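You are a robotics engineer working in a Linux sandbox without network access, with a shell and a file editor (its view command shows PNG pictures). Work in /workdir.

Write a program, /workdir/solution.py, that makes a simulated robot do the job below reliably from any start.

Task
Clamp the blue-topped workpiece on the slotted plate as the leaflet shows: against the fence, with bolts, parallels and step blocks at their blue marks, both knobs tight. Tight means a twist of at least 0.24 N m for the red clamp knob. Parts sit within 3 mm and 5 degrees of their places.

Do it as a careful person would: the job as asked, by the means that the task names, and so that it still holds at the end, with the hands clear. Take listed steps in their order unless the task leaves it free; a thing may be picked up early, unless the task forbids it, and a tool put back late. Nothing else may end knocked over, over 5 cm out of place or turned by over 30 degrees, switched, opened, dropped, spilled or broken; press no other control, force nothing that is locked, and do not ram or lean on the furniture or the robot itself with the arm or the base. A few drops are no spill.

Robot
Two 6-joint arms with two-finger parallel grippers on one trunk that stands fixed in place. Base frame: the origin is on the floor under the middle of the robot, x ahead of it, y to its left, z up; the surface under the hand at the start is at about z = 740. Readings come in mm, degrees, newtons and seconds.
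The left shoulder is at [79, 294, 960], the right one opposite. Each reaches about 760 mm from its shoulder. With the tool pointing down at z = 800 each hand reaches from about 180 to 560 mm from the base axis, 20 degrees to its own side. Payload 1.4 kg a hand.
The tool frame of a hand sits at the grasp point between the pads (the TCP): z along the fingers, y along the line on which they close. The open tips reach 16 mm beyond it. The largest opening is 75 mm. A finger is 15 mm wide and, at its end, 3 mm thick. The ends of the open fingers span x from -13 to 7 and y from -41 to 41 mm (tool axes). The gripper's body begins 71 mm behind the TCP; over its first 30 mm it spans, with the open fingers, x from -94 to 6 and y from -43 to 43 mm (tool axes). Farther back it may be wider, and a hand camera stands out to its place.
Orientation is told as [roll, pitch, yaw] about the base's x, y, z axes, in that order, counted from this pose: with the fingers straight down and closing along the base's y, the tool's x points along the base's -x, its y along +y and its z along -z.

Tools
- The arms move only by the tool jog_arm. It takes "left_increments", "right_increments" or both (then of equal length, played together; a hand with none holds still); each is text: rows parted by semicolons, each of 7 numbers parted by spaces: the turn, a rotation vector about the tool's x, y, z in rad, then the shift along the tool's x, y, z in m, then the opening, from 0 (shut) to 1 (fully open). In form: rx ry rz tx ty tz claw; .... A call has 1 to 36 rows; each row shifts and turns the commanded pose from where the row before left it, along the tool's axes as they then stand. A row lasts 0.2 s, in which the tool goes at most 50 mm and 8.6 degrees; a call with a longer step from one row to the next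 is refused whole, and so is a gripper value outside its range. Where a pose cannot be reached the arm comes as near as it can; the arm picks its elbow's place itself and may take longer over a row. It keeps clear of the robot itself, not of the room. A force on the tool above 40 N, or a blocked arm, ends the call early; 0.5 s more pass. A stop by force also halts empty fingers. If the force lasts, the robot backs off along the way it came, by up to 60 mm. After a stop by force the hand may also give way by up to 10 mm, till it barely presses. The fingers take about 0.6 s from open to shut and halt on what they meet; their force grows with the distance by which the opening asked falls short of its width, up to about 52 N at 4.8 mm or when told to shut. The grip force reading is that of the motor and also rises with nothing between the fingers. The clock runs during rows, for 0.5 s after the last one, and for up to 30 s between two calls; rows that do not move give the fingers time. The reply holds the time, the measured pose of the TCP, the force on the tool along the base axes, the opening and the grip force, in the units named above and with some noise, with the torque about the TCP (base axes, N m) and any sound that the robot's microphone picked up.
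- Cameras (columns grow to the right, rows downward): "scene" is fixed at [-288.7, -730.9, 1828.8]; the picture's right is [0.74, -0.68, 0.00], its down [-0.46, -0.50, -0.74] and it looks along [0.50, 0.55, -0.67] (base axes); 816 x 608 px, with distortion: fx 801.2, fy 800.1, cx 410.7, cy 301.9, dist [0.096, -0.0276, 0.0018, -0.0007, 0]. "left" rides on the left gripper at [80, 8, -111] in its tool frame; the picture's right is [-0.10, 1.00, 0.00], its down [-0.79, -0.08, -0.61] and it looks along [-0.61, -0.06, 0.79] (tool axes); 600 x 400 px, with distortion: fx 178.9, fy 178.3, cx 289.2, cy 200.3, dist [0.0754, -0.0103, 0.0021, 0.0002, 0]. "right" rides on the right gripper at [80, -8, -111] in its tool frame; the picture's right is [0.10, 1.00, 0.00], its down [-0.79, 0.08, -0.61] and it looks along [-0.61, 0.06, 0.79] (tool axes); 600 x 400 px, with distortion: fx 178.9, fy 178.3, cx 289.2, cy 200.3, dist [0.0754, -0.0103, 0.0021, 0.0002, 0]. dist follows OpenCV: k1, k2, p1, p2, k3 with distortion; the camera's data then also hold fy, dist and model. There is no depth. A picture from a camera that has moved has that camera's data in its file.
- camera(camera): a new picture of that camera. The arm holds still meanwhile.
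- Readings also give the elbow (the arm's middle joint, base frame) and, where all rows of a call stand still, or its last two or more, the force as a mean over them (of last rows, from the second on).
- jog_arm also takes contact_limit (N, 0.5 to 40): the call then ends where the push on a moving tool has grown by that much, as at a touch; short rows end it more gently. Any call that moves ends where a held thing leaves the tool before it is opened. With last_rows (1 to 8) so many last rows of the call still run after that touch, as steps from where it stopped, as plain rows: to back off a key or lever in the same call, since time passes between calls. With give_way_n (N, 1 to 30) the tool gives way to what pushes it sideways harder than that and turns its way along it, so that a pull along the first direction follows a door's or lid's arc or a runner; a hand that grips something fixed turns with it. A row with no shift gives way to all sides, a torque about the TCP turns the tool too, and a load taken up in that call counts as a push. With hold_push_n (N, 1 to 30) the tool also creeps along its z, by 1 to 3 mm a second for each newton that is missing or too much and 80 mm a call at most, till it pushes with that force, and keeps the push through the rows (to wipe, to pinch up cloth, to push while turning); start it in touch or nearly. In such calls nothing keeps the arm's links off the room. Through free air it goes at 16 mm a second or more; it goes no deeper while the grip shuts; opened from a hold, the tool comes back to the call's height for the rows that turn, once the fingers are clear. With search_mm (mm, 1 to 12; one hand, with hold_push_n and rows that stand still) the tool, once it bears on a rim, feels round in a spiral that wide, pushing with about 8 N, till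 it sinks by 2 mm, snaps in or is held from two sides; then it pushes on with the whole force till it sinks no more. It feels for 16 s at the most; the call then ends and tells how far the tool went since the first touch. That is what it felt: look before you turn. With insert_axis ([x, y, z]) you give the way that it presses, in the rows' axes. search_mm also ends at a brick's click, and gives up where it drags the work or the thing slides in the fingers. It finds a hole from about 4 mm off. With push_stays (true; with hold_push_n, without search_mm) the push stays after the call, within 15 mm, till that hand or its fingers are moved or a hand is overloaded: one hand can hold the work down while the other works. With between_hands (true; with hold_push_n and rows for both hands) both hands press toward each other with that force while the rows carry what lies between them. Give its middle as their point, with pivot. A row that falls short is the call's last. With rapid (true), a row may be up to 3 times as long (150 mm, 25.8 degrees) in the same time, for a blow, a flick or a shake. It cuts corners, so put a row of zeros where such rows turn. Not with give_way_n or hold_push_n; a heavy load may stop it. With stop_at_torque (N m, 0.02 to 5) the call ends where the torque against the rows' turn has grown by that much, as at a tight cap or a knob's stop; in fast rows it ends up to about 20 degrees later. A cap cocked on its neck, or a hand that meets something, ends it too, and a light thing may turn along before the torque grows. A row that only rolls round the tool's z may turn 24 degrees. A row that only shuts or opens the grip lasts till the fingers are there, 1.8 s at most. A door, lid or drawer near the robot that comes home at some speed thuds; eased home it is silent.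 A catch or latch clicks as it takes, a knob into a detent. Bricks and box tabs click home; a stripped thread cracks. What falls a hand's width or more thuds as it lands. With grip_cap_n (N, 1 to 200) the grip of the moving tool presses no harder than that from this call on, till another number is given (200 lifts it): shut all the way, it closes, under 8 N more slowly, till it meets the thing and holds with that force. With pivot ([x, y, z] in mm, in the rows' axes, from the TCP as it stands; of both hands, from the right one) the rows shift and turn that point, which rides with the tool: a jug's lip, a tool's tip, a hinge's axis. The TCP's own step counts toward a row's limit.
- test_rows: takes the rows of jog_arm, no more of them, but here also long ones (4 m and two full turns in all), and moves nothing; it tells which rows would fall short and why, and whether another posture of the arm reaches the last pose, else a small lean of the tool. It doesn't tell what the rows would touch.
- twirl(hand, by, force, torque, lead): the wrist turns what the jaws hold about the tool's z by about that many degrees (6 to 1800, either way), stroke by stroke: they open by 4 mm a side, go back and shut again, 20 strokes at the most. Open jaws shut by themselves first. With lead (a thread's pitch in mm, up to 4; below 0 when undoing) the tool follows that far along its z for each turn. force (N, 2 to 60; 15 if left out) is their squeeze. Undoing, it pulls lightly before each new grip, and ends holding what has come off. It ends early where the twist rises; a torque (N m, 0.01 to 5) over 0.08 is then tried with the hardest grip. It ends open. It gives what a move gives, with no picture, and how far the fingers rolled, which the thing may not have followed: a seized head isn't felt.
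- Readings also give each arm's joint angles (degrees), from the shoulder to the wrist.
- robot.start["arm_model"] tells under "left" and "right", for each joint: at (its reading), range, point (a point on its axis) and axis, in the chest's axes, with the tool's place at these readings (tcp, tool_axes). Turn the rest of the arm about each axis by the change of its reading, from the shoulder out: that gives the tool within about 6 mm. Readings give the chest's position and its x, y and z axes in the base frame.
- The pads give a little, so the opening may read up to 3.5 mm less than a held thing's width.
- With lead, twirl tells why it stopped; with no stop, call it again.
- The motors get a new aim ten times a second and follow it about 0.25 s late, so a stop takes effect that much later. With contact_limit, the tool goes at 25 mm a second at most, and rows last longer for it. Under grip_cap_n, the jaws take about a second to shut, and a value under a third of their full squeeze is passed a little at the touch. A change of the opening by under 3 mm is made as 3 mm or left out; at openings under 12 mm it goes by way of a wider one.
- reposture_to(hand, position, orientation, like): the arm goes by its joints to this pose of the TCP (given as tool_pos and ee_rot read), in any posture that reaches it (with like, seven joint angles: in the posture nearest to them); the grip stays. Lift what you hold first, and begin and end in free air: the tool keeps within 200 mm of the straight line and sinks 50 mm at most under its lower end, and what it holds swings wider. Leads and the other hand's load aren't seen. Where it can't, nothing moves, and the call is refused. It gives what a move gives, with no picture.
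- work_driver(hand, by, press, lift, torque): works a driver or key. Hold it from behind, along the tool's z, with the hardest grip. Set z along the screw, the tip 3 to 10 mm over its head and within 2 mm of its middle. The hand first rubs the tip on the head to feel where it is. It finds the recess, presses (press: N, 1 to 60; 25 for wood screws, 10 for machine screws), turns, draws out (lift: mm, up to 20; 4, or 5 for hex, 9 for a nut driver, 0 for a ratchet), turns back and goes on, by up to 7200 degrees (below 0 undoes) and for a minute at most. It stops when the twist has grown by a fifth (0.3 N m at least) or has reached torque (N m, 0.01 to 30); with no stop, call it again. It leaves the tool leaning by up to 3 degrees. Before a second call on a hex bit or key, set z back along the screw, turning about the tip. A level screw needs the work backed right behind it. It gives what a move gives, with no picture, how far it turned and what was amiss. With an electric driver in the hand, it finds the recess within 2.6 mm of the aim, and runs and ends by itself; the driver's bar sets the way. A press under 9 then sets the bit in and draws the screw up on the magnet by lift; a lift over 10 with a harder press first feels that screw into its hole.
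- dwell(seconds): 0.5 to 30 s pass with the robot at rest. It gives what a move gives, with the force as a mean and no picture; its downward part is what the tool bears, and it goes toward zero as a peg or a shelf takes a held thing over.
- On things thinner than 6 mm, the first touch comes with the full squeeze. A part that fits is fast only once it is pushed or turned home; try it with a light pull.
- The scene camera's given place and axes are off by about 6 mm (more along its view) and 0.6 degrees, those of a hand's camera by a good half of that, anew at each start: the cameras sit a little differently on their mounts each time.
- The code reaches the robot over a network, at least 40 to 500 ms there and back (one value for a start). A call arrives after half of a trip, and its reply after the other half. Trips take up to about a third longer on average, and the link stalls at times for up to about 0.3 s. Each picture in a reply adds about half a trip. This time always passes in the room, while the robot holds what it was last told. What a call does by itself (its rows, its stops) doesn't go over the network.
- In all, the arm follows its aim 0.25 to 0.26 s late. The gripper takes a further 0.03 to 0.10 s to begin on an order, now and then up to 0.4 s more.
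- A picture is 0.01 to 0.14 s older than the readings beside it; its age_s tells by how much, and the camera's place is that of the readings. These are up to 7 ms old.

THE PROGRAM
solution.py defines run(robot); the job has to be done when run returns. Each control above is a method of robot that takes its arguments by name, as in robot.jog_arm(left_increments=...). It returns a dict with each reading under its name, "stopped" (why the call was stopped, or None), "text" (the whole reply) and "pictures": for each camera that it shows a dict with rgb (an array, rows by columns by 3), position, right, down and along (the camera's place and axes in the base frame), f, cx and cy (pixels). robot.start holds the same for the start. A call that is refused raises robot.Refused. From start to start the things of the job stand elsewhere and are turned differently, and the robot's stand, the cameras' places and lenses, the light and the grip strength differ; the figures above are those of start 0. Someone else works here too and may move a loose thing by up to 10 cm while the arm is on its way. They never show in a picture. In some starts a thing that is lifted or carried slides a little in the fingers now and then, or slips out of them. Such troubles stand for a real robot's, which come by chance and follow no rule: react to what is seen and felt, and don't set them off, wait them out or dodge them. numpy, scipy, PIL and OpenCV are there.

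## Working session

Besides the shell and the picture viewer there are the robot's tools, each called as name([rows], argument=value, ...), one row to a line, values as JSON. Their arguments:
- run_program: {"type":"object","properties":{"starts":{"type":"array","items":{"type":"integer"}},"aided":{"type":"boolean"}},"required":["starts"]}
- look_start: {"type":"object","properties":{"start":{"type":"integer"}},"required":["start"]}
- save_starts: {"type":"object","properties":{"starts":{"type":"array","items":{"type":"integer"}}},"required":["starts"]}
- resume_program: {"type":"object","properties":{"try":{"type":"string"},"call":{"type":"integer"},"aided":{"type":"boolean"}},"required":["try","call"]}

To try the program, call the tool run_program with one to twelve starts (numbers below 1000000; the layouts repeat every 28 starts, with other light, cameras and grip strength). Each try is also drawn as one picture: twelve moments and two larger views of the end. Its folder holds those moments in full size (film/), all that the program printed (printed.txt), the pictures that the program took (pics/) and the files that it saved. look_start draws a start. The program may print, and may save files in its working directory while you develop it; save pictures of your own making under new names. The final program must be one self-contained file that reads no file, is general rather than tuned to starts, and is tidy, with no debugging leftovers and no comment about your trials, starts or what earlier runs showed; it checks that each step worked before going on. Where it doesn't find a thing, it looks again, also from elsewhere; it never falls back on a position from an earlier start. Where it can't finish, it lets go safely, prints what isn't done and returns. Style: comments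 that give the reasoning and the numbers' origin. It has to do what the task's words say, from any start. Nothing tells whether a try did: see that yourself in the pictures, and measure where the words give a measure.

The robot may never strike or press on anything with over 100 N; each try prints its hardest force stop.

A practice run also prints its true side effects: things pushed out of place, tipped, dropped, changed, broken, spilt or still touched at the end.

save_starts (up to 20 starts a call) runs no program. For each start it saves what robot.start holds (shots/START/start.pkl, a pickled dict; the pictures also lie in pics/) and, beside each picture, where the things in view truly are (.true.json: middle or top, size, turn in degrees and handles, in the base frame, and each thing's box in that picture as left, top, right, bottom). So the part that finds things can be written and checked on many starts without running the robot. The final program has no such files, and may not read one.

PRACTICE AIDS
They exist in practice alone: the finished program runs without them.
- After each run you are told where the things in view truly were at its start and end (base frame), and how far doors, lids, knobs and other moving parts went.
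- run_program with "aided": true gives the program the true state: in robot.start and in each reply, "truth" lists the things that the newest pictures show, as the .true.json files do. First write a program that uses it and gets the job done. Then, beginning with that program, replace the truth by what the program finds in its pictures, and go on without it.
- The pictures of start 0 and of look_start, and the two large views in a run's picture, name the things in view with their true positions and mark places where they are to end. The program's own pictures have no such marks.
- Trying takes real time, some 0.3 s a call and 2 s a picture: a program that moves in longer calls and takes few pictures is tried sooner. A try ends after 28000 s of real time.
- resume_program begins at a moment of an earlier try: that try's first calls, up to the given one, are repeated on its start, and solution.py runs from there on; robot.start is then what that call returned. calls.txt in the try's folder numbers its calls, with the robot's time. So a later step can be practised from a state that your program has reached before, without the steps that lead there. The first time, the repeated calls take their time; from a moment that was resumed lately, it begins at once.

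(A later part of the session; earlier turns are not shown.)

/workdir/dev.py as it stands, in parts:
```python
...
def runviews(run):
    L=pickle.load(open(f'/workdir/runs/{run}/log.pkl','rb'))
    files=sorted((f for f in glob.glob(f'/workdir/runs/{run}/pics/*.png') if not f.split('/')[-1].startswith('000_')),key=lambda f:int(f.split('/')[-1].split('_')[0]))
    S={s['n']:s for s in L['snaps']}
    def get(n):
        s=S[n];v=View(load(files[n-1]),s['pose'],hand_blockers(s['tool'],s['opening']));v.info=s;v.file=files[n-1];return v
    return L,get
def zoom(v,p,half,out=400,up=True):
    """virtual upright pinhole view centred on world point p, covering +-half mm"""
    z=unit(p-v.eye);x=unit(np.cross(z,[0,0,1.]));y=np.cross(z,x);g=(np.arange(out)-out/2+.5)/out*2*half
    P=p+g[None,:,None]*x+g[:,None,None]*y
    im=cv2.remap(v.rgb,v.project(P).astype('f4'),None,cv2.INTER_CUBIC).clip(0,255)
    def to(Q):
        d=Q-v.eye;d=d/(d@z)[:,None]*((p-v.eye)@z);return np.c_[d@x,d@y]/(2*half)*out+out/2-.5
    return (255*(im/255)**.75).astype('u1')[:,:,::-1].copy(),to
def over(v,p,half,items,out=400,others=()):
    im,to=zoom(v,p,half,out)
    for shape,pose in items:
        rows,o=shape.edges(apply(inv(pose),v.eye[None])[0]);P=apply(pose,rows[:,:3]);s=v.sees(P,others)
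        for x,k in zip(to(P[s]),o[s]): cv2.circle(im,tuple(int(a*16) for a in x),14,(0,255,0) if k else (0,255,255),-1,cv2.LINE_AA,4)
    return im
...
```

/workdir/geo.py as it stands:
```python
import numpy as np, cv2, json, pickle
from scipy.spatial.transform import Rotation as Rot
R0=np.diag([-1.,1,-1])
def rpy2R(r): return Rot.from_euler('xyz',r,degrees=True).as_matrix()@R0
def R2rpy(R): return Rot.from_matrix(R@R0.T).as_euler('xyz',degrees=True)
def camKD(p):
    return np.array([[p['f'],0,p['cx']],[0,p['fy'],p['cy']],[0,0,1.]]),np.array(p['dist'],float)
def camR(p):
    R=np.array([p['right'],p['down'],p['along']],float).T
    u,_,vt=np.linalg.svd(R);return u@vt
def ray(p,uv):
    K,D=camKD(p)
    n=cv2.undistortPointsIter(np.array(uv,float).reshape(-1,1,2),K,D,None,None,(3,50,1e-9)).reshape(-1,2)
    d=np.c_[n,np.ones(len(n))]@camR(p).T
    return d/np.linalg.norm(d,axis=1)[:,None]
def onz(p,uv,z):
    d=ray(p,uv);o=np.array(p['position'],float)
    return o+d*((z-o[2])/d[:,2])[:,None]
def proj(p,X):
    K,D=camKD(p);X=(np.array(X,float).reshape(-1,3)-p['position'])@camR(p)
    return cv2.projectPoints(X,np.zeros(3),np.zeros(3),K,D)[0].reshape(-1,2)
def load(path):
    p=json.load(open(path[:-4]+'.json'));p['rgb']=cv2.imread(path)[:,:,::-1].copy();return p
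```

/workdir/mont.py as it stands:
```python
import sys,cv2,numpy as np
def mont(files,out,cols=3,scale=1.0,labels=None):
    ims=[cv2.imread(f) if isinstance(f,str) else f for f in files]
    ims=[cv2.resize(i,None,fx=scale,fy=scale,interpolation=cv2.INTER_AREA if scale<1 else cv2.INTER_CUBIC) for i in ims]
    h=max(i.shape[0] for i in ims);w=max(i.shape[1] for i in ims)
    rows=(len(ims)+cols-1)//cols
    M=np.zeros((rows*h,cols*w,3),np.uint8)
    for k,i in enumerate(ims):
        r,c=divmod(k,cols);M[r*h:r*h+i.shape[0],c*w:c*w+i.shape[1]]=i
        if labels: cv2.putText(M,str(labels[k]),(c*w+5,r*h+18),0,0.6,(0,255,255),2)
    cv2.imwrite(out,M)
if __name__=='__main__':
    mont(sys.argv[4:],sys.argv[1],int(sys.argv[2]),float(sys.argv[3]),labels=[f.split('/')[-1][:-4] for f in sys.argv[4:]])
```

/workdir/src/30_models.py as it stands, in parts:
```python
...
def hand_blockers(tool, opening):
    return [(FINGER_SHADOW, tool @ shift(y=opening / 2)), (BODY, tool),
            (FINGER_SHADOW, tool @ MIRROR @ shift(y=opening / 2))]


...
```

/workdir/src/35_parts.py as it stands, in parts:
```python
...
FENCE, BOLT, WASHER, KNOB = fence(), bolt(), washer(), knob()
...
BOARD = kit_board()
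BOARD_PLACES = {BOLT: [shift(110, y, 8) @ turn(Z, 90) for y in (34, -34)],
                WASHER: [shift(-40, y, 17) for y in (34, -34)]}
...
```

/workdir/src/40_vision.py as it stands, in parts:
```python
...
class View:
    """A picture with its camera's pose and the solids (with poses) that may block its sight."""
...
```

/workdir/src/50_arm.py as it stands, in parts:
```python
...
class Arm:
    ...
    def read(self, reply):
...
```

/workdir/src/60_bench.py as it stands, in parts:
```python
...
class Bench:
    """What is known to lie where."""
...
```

```bash
cd /workdir && cat runs/017_start44/dbg.txt | cut -c1-200; grep -v snap runs/017_start53/dbg.txt | cut -c1-200
```

```text
    snap 3 l t=11 plate n=788 s=0.74 [ 60.7  -5.  -10.1   0.9   2.2  -0.1]
    snap 4 l t=15 plate n=928 s=0.84 [ 1.7  0.2 -2.3 -0.  -0.1 -0. ]
    snap 5 l t=18 plate n=884 s=0.84 [ 0.8 -0.9  0.9 -0.1  0.   0. ]
    snap 6 l t=21 plate n=776 s=0.84 [-0.1 -1.2 -0.6  0.1 -0.  -0.1]
    snap 7 l t=26 plate n=880 s=0.86 [ 1.6  0.4 -0.5  0.2 -0.1  0.2]
    snap 8 l t=30 plate n=925 s=0.84 [ 0.7 -1.   0.7 -0.   0.   0.1]
    snap 9 l t=33 plate n=847 s=0.75 [-1.3 -1.  -0.1 -0.   0.  -0.2]
    snap 10 l t=36 plate n=421 s=0.78 [ 0.2  1.6 -1.   0.2  0.1  0.1]
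    snap 11 l t=39 plate n=456 s=0.79 [ 1.   1.3 -0.3 -0.1 -0.1 -0. ]
    snap 12 l t=42 plate n=247 s=0.82 [ 0.7  1.1 -1.1  0.2 -0.1  0. ]
    snap 13 l t=45 plate n=549 s=0.79 [ 1.2 -0.1  0.8 -0.  -0.1  0. ]
    snap 16 r t=60 plate n=751 s=0.79 [ 67.3 -16.3  -7.8  -0.3   1.1  -1.3]
    snap 17 r t=64 plate n=959 s=0.85 [-0.4  3.7 -0.5  0.3 -0.  -0. ]
    snap 18 r t=66 plate n=876 s=0.88 [ 0.9 -0.4  0.4 -0.   0.  -0.1]
    snap 19 r t=69 plate n=770 s=0.88 [-0.7  0.7 -0.2 -0.   0.2  0.1]
    snap 20 r t=74 plate n=900 s=0.89 [ 0.8 -0.9 -0.8 -0.1 -0.  -0.1]
    snap 21 r t=78 plate n=1008 s=0.86 [-0.2  0.9  0.8  0.  -0.1  0.1]
    snap 22 r t=81 plate n=665 s=0.78 [ 0.4 -0.3 -0.3  0.   0.  -0.1]
    snap 23 r t=84 plate n=639 s=0.70 [-1.3  0.1 -1.2 -0.   0.1  0.1]
    snap 24 r t=87 plate n=381 s=0.86 [-0.8 -0.6  0.1  0.1  0.1  0.1]
    snap 25 r t=90 plate n=508 s=0.84 [-0.5 -0.6  0.2 -0.   0.1  0. ]
    snap 26 r t=93 plate n=704 s=0.84 [ 0.3  0.1  0.4 -0.   0.1  0. ]
   sightings bolt [24, 25, 26] 0.51+0.39 [  98. -282.   17.] | 0.40+0.41 [ 104. -214.   23.] | 0.41+0.27 [105. 243. -25.] | 0.49+0.17 [102. 262.   9.]
   sightings fence [24, 25, 26] 0.75+0.47 [  24. -348.  -11.] | 0.52+0.31 [-135. -416.   -2.] | 0.51+0.25 [  26. -394.  -25.] | 0.52+0.19 [-118. -429.  -12.]
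   sightings parallel [24, 25, 26] 0.79+0.62 [-111.  143.  -22.] | 0.75+0.45 [-45. 241. -22.] | 0.16+0.65 [ 186. -193.  -21.] | 0.31+0.36 [ 104. -279.   14.]
   sightings workpiece [24, 25, 26] 0.73+0.59 [-152.  274.  -20.] | 0.19+0.29 [-23.  86.  10.] | 0.22+0.13 [-173.  274.   -2.] | 0.26+0.07 [ 293. -279.   -5.]
   sightings step block [24, 25, 26] 0.86+0.62 [212. 271.  -8.] | 0.75+0.51 [117. 122.  -8.] | 0.66+0.33 [217. 278. -26.] | 0.69+0.26 [104. 229. -25.]
   sightings strap [24, 25, 26] 0.81+0.49 [103. 236. -25.] | 0.77+0.51 [ 42. 233. -25.] | 0.51+0.12 [ 98. 267.   3.]
   sightings washer [24, 25, 26] 0.57+0.50 [ -50. -269.  -12.] | 0.48+0.51 [ -46. -201.  -10.] | 0.24+0.19 [ 124. -481.  -26.] | 0.17+0.22 [-16. -93.   3.]
   sightings knob [24, 25, 26] 0.71+0.69 [ -91. -215.  -11.] | 0.61+0.35 [-151. -403.  -19.] | 0.42+0.29 [ -47. -119.    8.] | 0.39+0.18 [  40. -123.   12.]
survey done cpu 31 calls 56
    snap 27 r t=120 plate n=36 s=0.91 UNLOCKED
    snap 28 r t=124 plate n=1017 s=0.72 [-0.4 -1.   1.   0.1 -0.   0.1]
   sightings bolt [27, 28] 0.61+0.35 [ 100. -282.   16.] | 0.30+0.21 [ 131. -284.  -16.] | 0.22+0.12 [ 122. -253.  -14.]
  inspect bolt True (100.0 -282.0 -23.0 yaw 76.2 tilt 0.1) err [ 0.9  0.  -0.8] yaw -9 cpu 32
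    snap 29 r t=129 plate n=422 s=0.75 [ 0.6 -0.4 -0.1 -0.  -0.1 -0. ]
    snap 30 r t=136 plate n=0 s=0.00 UNLOCKED
   sightings bolt [29, 30] 0.64+0.35 [ 104. -214.   18.] | 0.28+0.23 [ 132. -231.  -15.] | 0.13+0.10 [ 144. -214.  -17.]
  inspect bolt True (103.8 -214.0 -20.7 yaw 170.4 tilt 0.1) err [-0.2  1.   1.5] yaw 85 cpu 33
    snap 31 r t=140 plate n=0 s=0.00 UNLOCKED
    snap 32 r t=144 plate n=505 s=0.72 [ 0.2 -0.4 -0.8 -0.2 -0.   0. ]
   sightings fence [31, 32] 0.74+0.29 [  23. -349.  -11.] | 0.34+0.07 [   6. -349.   -1.] | 0.17+0.17 [  47. -343.  -22.] | 0.24+0.08 [  21. -333.  -11.]
  inspect fence True (23.3 -348.8 -29.5 yaw 148.4 tilt 0.1) err [-0.7  0.2  0.7] yaw -2 cpu 34
    snap 33 r t=147 plate n=1068 s=0.71 [-0.6  0.6 -0.3  0.1  0.1  0.2]
    snap 34 r t=151 plate n=113 s=0.94 UNLOCKED
   sightings washer [33, 34] 0.67+0.62 [ -51. -269.  -11.]
  inspect washer True (-50.8 -268.5 -12.7 yaw -5.1 tilt 0.2) err [0.2 0.5 0.5] yaw -0 cpu 34
    snap 35 r t=154 plate n=231 s=0.92 [ 0.9  0.3 -0.4 -0.  -0.  -0.1]
    snap 36 r t=157 plate n=1045 s=0.75 [-0.2 -0.4 -0.3  0.1  0.1  0.1]
   sightings washer [35, 36] 0.75+0.46 [ -45. -201.  -10.]
  inspect washer True (-45.2 -201.4 -12.3 yaw -5.2 tilt 0.2) err [-0.2 -0.4  0.9] yaw -0 cpu 35
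    snap 37 r t=160 plate n=872 s=0.70 [-0.9  0.9  0.1  0.1 -0.   0.2]
    snap 38 r t=166 plate n=197 s=0.91 [ 0.9 -0.5 -0.7 -0.1 -0.  -0.1]
   sightings knob [37, 38] 0.73+0.70 [ -92. -215.  -11.]
  inspect knob True (-91.8 -215.2 -20.7 yaw 24.0 tilt 0.0) err [-0.8 -0.2  1.5] yaw 0 cpu 36
    snap 39 r t=170 plate n=0 s=0.00 UNLOCKED
    snap 40 r t=175 plate n=1063 s=0.64 [-0.4 -0.3 -1.5 -0.1  0.   0. ]
   sightings knob [39, 40] 0.65+0.30 [-153. -402.  -16.]
  inspect knob True (-150.2 -403.3 -26.2 yaw 27.4 tilt 12.2) err [-1.   0.9  1.8] yaw 0 T13 cpu 37
    snap 41 l t=184 plate n=862 s=0.70 [-1.  -0.6 -0.4 -0.1  0.2 -0.1]
    snap 42 l t=188 plate n=895 s=0.72 [ 0.  -0.2 -0.4  0.   0.1 -0. ]
   sightings parallel [41, 42] 0.89+0.48 [-111.  142.  -22.] | 0.28+0.12 [-88. 147.   4.] | 0.06+0.10 [-89. 168.   8.]
  inspect parallel True (-110.7 141.1 -29.8 yaw 114.4 tilt 5.6) err [ 0.9 -1.2  0.3] yaw 0 cpu 38
    snap 43 l t=192 plate n=401 s=0.81 [ 1.2  0.9 -1.1  0.2 -0.   0.1]
    snap 44 l t=197 plate n=1023 s=0.70 [ 0.3  0.8  0.1  0.  -0.   0. ]
   sightings parallel [43, 44] 0.86+0.49 [-46. 241. -22.] | 0.43+0.32 [-26. 239. -24.] | 0.35+0.07 [-95. 228.   6.]
  inspect parallel True (-45.6 241.6 -29.2 yaw 88.0 tilt 0.7) err [0.4 0.5 1. ] yaw -0 cpu 39
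    snap 45 l t=200 plate n=714 s=0.69 [-0.2 -0.   0.1 -0.  -0.1 -0. ]
    snap 46 l t=205 plate n=646 s=0.72 [-0.2  0.8 -1.4  0.1  0.   0.1]
   sightings workpiece [45, 46] 0.83+0.67 [-153.  274.  -19.] | 0.25+0.21 [-153.  301.   -2.] | 0.22+0.07 [-175.  270.   -6.]
  inspect workpiece True (-152.7 273.6 -29.4 yaw 92.9 tilt 0.1) err [ 0.3 -0.4  0.8] yaw -0 cpu 41
    snap 47 l t=210 plate n=0 s=0.00 UNLOCKED
    snap 48 l t=213 plate n=0 s=0.00 UNLOCKED
   sightings step block [47, 48] 0.82+0.69 [212. 272.  -8.] | 0.68+0.13 [213. 279. -24.] | 0.43+0.15 [235. 284. -24.]
  inspect step block True (212.4 272.5 -30.0 yaw 52.4 tilt 0.1) err [1.4 1.5 0.7] yaw -1 cpu 41
    snap 49 l t=217 plate n=97 s=0.91 UNLOCKED
    snap 50 l t=221 plate n=992 s=0.66 [-0.1 -0.2  0.5 -0.  -0.1 -0.2]
   sightings step block [49, 50] 0.81+0.49 [117. 123.  -8.] | 0.62+0.23 [119. 119. -25.]
  inspect step block True (117.3 123.1 -30.3 yaw 107.3 tilt 0.3) err [0.3 0.  0.4] yaw 0 cpu 43
    snap 51 l t=225 plate n=988 s=0.75 [ 0.2 -0.1  0.4 -0.  -0.2 -0. ]
    snap 52 l t=229 plate n=0 s=0.00 UNLOCKED
   sightings strap [51, 52] 0.86+0.55 [103. 236. -25.]
  inspect strap True (103.0 236.3 -29.7 yaw -87.8 tilt 0.0) err [-0.   0.3  0.5] yaw 0 cpu 44
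    snap 53 l t=232 plate n=28 s=0.93 UNLOCKED
    snap 54 l t=237 plate n=1025 s=0.71 [-0.  -0.7 -0.1 -0.  -0.1 -0.1]
   sightings strap [53, 54] 0.86+0.58 [ 43. 233. -25.]
  inspect strap True (42.6 233.3 -29.8 yaw -90.5 tilt 0.0) err [0.6 0.3 0.4] yaw -1 cpu 45
   sightings bolt [30, 31, 32] 0.40+0.60 [214. 240.   9.] | 0.49+0.47 [ 187. -259.   22.] | 0.49+0.35 [ 207. -261.    5.] | 0.40+0.41 [ 191. -330.   16.]
   sightings fence [30, 31, 32] 0.68+0.43 [ 164. -320.  -12.] | 0.56+0.27 [ -70. -405.  -23.] | 0.53+0.27 [  25. -406.  -24.] | 0.49+0.27 [ 139. -307.    4.]
   sightings parallel [30, 31, 32] 0.87+0.47 [-25. 299. -25.] | 0.76+0.55 [-146.  102.  -22.] | 0.80+0.48 [ 274. -269.  -22.] | 0.49+0.26 [ 143. -492.  -22.]
   sightings workpiece [30, 31, 32] 0.78+0.46 [-116.  299.  -20.] | 0.36+0.19 [-98. 296.  -6.] | 0.18+0.24 [ 107. -480.  -20.] | 0.32+0.09 [ 207. -151.  -21.]
   sightings step block [30, 31, 32] 0.83+0.78 [143.  -1.  -8.] | 0.79+0.54 [150. 229.  -6.] | 0.66+0.39 [151.  -3. -27.] | 0.62+0.30 [158. 224. -24.]
   sightings strap [30, 31, 32] 0.74+0.55 [ 82. 292. -25.] | 0.76+0.49 [ 22. 212. -26.] | 0.52+0.33 [156.  -4. -26.]
   sightings washer [30, 31, 32] 0.45+0.62 [  36. -267.  -12.] | 0.17+0.62 [  39. -335.  -12.] | 0.33+0.27 [ 321. -271.  -28.] | 0.17+0.17 [ 265. -271.  -28.]
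   sightings knob [30, 31, 32] 0.65+0.44 [-118. -173.  -19.] | 0.48+0.47 [-108. -232.  -21.] | 0.40+0.14 [  41. -118.    5.] | 0.34+0.15 [ 24. 137.  14.]
survey done cpu 30 calls 70
   sightings bolt [33, 34] 0.23+0.15 [209. 235.  11.] | 0.00+0.00 [258. 242. -24.] | 0.00+0.00 [212. 217. -24.] | 0.00+0.00 [233. 240. -23.]
  inspect bolt False (213.9 239.5 -29.7 yaw 171.1 tilt 0.0) err [ 28.9 498.5  -7.5] yaw 79 cpu 31
   sightings bolt [35, 36, 37] 0.29+0.48 [202. 140. -22.] | 0.26+0.44 [200. 103. -21.] | 0.25+0.34 [212. 238.   9.] | 0.32+0.13 [ 79. 114. -23.]
   sightings bolt [38, 39] 0.35+0.37 [201. 159. -22.] | 0.32+0.36 [201. 143. -22.] | 0.28+0.29 [203. 112. -23.]
  inspect bolt False (195.8 178.6 -18.3 yaw 99.2 tilt 95.6) err [ 17.  399.2 -38.9] yaw 5 cpu 34
   sightings bolt [40, 41, 42] 0.29+0.50 [199. 145. -20.] | 0.23+0.36 [211. 237.   8.] | 0.23+0.33 [204. 112. -23.] | 0.28+0.11 [ 76. 110. -22.]
   sightings bolt [43, 44] 0.31+0.33 [201. 146. -22.] | 0.26+0.29 [202. 111. -23.] | 0.33+0.14 [204. 128. -24.] | 0.09+0.14 [203. 153.  11.]
  inspect bolt False (193.5 183.2 -16.6 yaw 98.8 tilt 95.6) err [ 14.4 403.9 -37.2] yaw 5 cpu 36
   sightings bolt [52, 53, 54] 0.65+0.48 [ 192. -330.   18.] | 0.61+0.34 [ 222. -349.  -15.] | 0.31+0.38 [ 9. 64. -0.] | 0.27+0.38 [  31. -101.    7.]
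   sightings bolt [55, 56] 0.33+0.42 [ 188. -327.   18.] | 0.29+0.23 [ 230. -349.  -14.]
  inspect bolt False (192.0 -330.5 -20.8 yaw 91.6 tilt 0.2) err [ 4.  -3.4  1.4] yaw -0 cpu 42
   sightings bolt [67, 68, 69] 0.58+0.49 [ 189. -327.   17.] | 0.37+0.33 [ 230. -319.  -22.] | 0.18+0.40 [-14.  59.   9.] | 0.24+0.29 [207. 241.   8.]
   sightings bolt [70, 71] 0.27+0.43 [ 187. -326.   16.] | 0.33+0.27 [ 237. -314.  -12.] | 0.24+0.19 [ 235. -354.  -15.]
  inspect bolt False (189.0 -327.0 -22.4 yaw 93.6 tilt 0.2) err [ 1.1  0.1 -0.2] yaw 2 cpu 49
MISHAP a bolt was not found
   sightings bolt [72, 73] 0.39+0.44 [ 183. -259.   25.] | 0.24+0.20 [ 219. -237.  -14.] | 0.12+0.31 [ 193. -253.   13.] | 0.27+0.14 [ 230. -258.  -17.]
  inspect bolt False (186.5 -259.7 -16.7 yaw 91.7 tilt 0.3) err [ 1.6 -0.5  5.5] yaw -0 cpu 50
   sightings bolt [74, 75, 76] 0.55+0.41 [ 62. -79.   8.] | 0.43+0.35 [  62. -134.    7.] | 0.31+0.41 [ 185. -259.   17.] | 0.29+0.37 [ 201. -138.  -20.]
   sightings bolt [77, 78] 0.46+0.42 [  66. -103.    0.] | 0.22+0.23 [ 57. -81.   0.] | 0.22+0.13 [ 20. -65.   1.] | -0.50+0.37 [ 47. -65.   1.]
  inspect bolt False (60.3 -40.4 11.8 yaw 92.7 tilt 95.6) err [-122.8  179.8   -8.8] yaw 1 cpu 53
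   sightings bolt [79, 80, 81] 0.52+0.36 [  61. -110.   10.] | 0.29+0.42 [ 200. -138.  -19.] | 0.33+0.37 [ 185. -259.   20.] | 0.31+0.38 [ 197. -103.  -18.]
   sightings bolt [82, 83] 0.26+0.21 [  65. -132.    8.] | 0.20+0.22 [  58. -107.   11.] | 0.26+0.16 [  21. -100.    4.] | 0.21+0.13 [ 16. -94.  34.]
  inspect bolt False (59.7 -71.4 13.3 yaw 92.7 tilt 95.6) err [-123.5  148.8   -7.3] yaw 1 cpu 56
   sightings bolt [91, 92, 93] 0.71+0.42 [ 185. -260.   17.] | 0.42+0.40 [ 37. 138.  -1.] | 0.31+0.37 [ 9. 63. -0.] | 0.28+0.29 [-42. -65.   8.]
   sightings bolt [94, 95] 0.36+0.34 [ 185. -258.   17.] | 0.22+0.21 [ 216. -275.  -15.] | 0.19+0.14 [ 181. -277.  -12.]
  inspect bolt False (185.3 -260.3 -22.0 yaw 89.1 tilt 0.3) err [ 0.4 -1.1  0.2] yaw -3 cpu 62
   sightings bolt [106, 107, 108] 0.55+0.36 [ 186. -258.   16.] | 0.20+0.41 [-15.  63.   9.] | 0.35+0.18 [ 32. 150. -23.] | 0.32+0.19 [ 108. -456.  -24.]
   sightings bolt [109, 110] 0.36+0.31 [ 185. -258.   17.] | 0.23+0.22 [ 216. -276.  -15.] | 0.22+0.14 [ 181. -276.  -12.]
  inspect bolt False (185.8 -258.4 -23.0 yaw 90.2 tilt 0.3) err [ 0.9  0.8 -0.8] yaw -2 cpu 69
MISHAP a bolt was not found
   sightings fence [111, 112] 0.67+0.29 [ 164. -319.   -9.] | 0.52+0.08 [ 149. -317.   -2.] | 0.23+0.19 [ 126. -282.    6.]
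  inspect fence True (173.4 -302.5 -7.8 yaw -44.0 tilt 94.7) err [11.4  2.8 -0.2] yaw 4 T80 cpu 70
   sightings washer [113, 114] 0.61+0.57 [  35. -265.  -10.]
  inspect washer True (35.0 -265.3 -11.9 yaw 2.0 tilt 0.2) err [0.  0.7 1.3] yaw 0 cpu 70
   sightings washer [115, 116] 0.50+0.59 [  38. -333.  -10.]
  inspect washer True (38.0 -332.7 -11.9 yaw 2.4 tilt 0.2) err [-0.   1.3  1.3] yaw 0 cpu 71
   sightings knob [117, 118] 0.66+0.50 [-118. -173.  -19.]
  inspect knob True (-117.5 -172.9 -29.4 yaw 37.0 tilt 0.1) err [0.5 0.1 0.8] yaw 0 cpu 72
   sightings knob [119, 120] 0.62+0.49 [-109. -231.  -20.]
  inspect knob True (-108.7 -230.6 -29.6 yaw 7.2 tilt 0.0) err [0.3 1.4 0.6] yaw 0 cpu 73
   sightings parallel [121, 122] 0.81+0.52 [-23. 299. -22.] | 0.58+0.34 [-24. 282. -22.] | 0.26+0.06 [  1. 295.   4.] | 0.20+0.10 [-36. 331.   5.]
  inspect parallel True (-23.3 298.8 -29.8 yaw -3.5 tilt 0.1) err [ 0.7 -0.2  0.4] yaw 0 cpu 74
   sightings parallel [123, 124] 0.85+0.53 [-146.  102.  -22.] | 0.56+0.13 [-116.   69.    4.] | 0.22+0.04 [-181.   61.    6.]
  inspect parallel True (-146.2 101.9 -29.6 yaw 159.0 tilt 0.0) err [-0.2 -0.1  0.6] yaw 0 cpu 75
   sightings workpiece [125, 126] 0.82+0.62 [-114.  299.  -19.] | 0.24+0.09 [-141.  313.   -2.] | 0.16+0.11 [-124.  270.    0.]
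  inspect workpiece True (-114.0 298.6 -29.3 yaw 173.3 tilt 0.1) err [-0.   0.5  0.9] yaw 0 cpu 76
   sightings step block [127, 128] 0.78+0.52 [143.  -0.  -9.] | 0.68+0.32 [149.  -2. -27.] | 0.25+0.10 [136.  11. -21.]
  inspect step block True (143.4 -0.0 -31.0 yaw -20.8 tilt 0.1) err [ 0.4  1.  -0.3] yaw 0 cpu 77
   sightings step block [129, 130] 0.72+0.56 [151. 230.  -7.] | 0.60+0.28 [157. 226. -27.] | 0.26+0.25 [166. 210.  -8.] | 0.24+0.24 [176. 203. -26.]
  inspect step block True (151.2 229.9 -30.0 yaw -33.7 tilt 0.1) err [0.1 0.8 0.7] yaw 0 cpu 78
   sightings strap [131, 132] 0.86+0.82 [ 82. 292. -25.]
  inspect strap True (81.8 291.7 -30.2 yaw -82.7 tilt 0.1) err [-0.2 -0.3 -0. ] yaw 0 cpu 80
   sightings strap [133, 134] 0.84+0.64 [ 23. 212. -25.]
  inspect strap True (22.6 212.2 -29.7 yaw -17.6 tilt 0.1) err [0.6 0.1 0.5] yaw 0 cpu 81
```

```bash
cd /workdir && python - <<'E'
import re
s=open('dev.py').read()
s=s.replace("v=View(load(files[n-1]),s['pose'],hand_blockers(s['tool'],s['opening']));","v=View(load(files[n-1]),s['pose'],hand_blockers(s['tool'],s['opening']),s.get('brown',0));v.n=n;")
s+='''
KIND={k.name:k for k in Bench.PARTS}
def tile(ims,cols,name='tmp/t.png'):
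    h=max(i.shape[0] for i in ims);w=max(i.shape[1] for i in ims);rows=-(-len(ims)//cols);o=np.zeros((rows*h,cols*w,3),'u1')
    for k,i in enumerate(ims): o[k//cols*h:k//cols*h+i.shape[0],k%cols*w:k%cols*w+i.shape[1]]=i
    cv2.imwrite('/workdir/'+name,o)
def label(im,t): cv2.putText(im,str(t),(4,14),0,.5,(255,255,0),1);return im
def full(v): return label((255*(v.rgb/255)**.75).astype('u1')[:,:,::-1].copy(),v.n)
'''
open('dev.py','w').write(s)
E
python - <<'E'
from dev import *
L,get=runviews('017_start53')
fen=[p for n,p in L['snaps'][-1]['things'] if n=='fence'][0]
ims=[label(over(get(n),np.array([168,-318,-10.]),50,[(FENCE.solid,fen)],330),n) for n in (111,112)]
ims+=[label(zoom(get(n),np.array([168,-318,-10.]),50,330)[0],n) for n in (111,112)]
B=L['snaps'][-1]['fixtures']['board']
ims+=[label(over(get(n),np.array([186,-259,15.]),55,[(BOLT.solid,B@BOARD_PLACES[BOLT][0]),(BOLT.solid,B@BOARD_PLACES[BOLT][1]),(BOARD,B)],330),n) for n in (72,73)]
ims+=[label(zoom(get(n),np.array([186,-259,15.]),55,330)[0],n) for n in (72,73)]
tile(ims,4)
E
```

```text
(no output)
```

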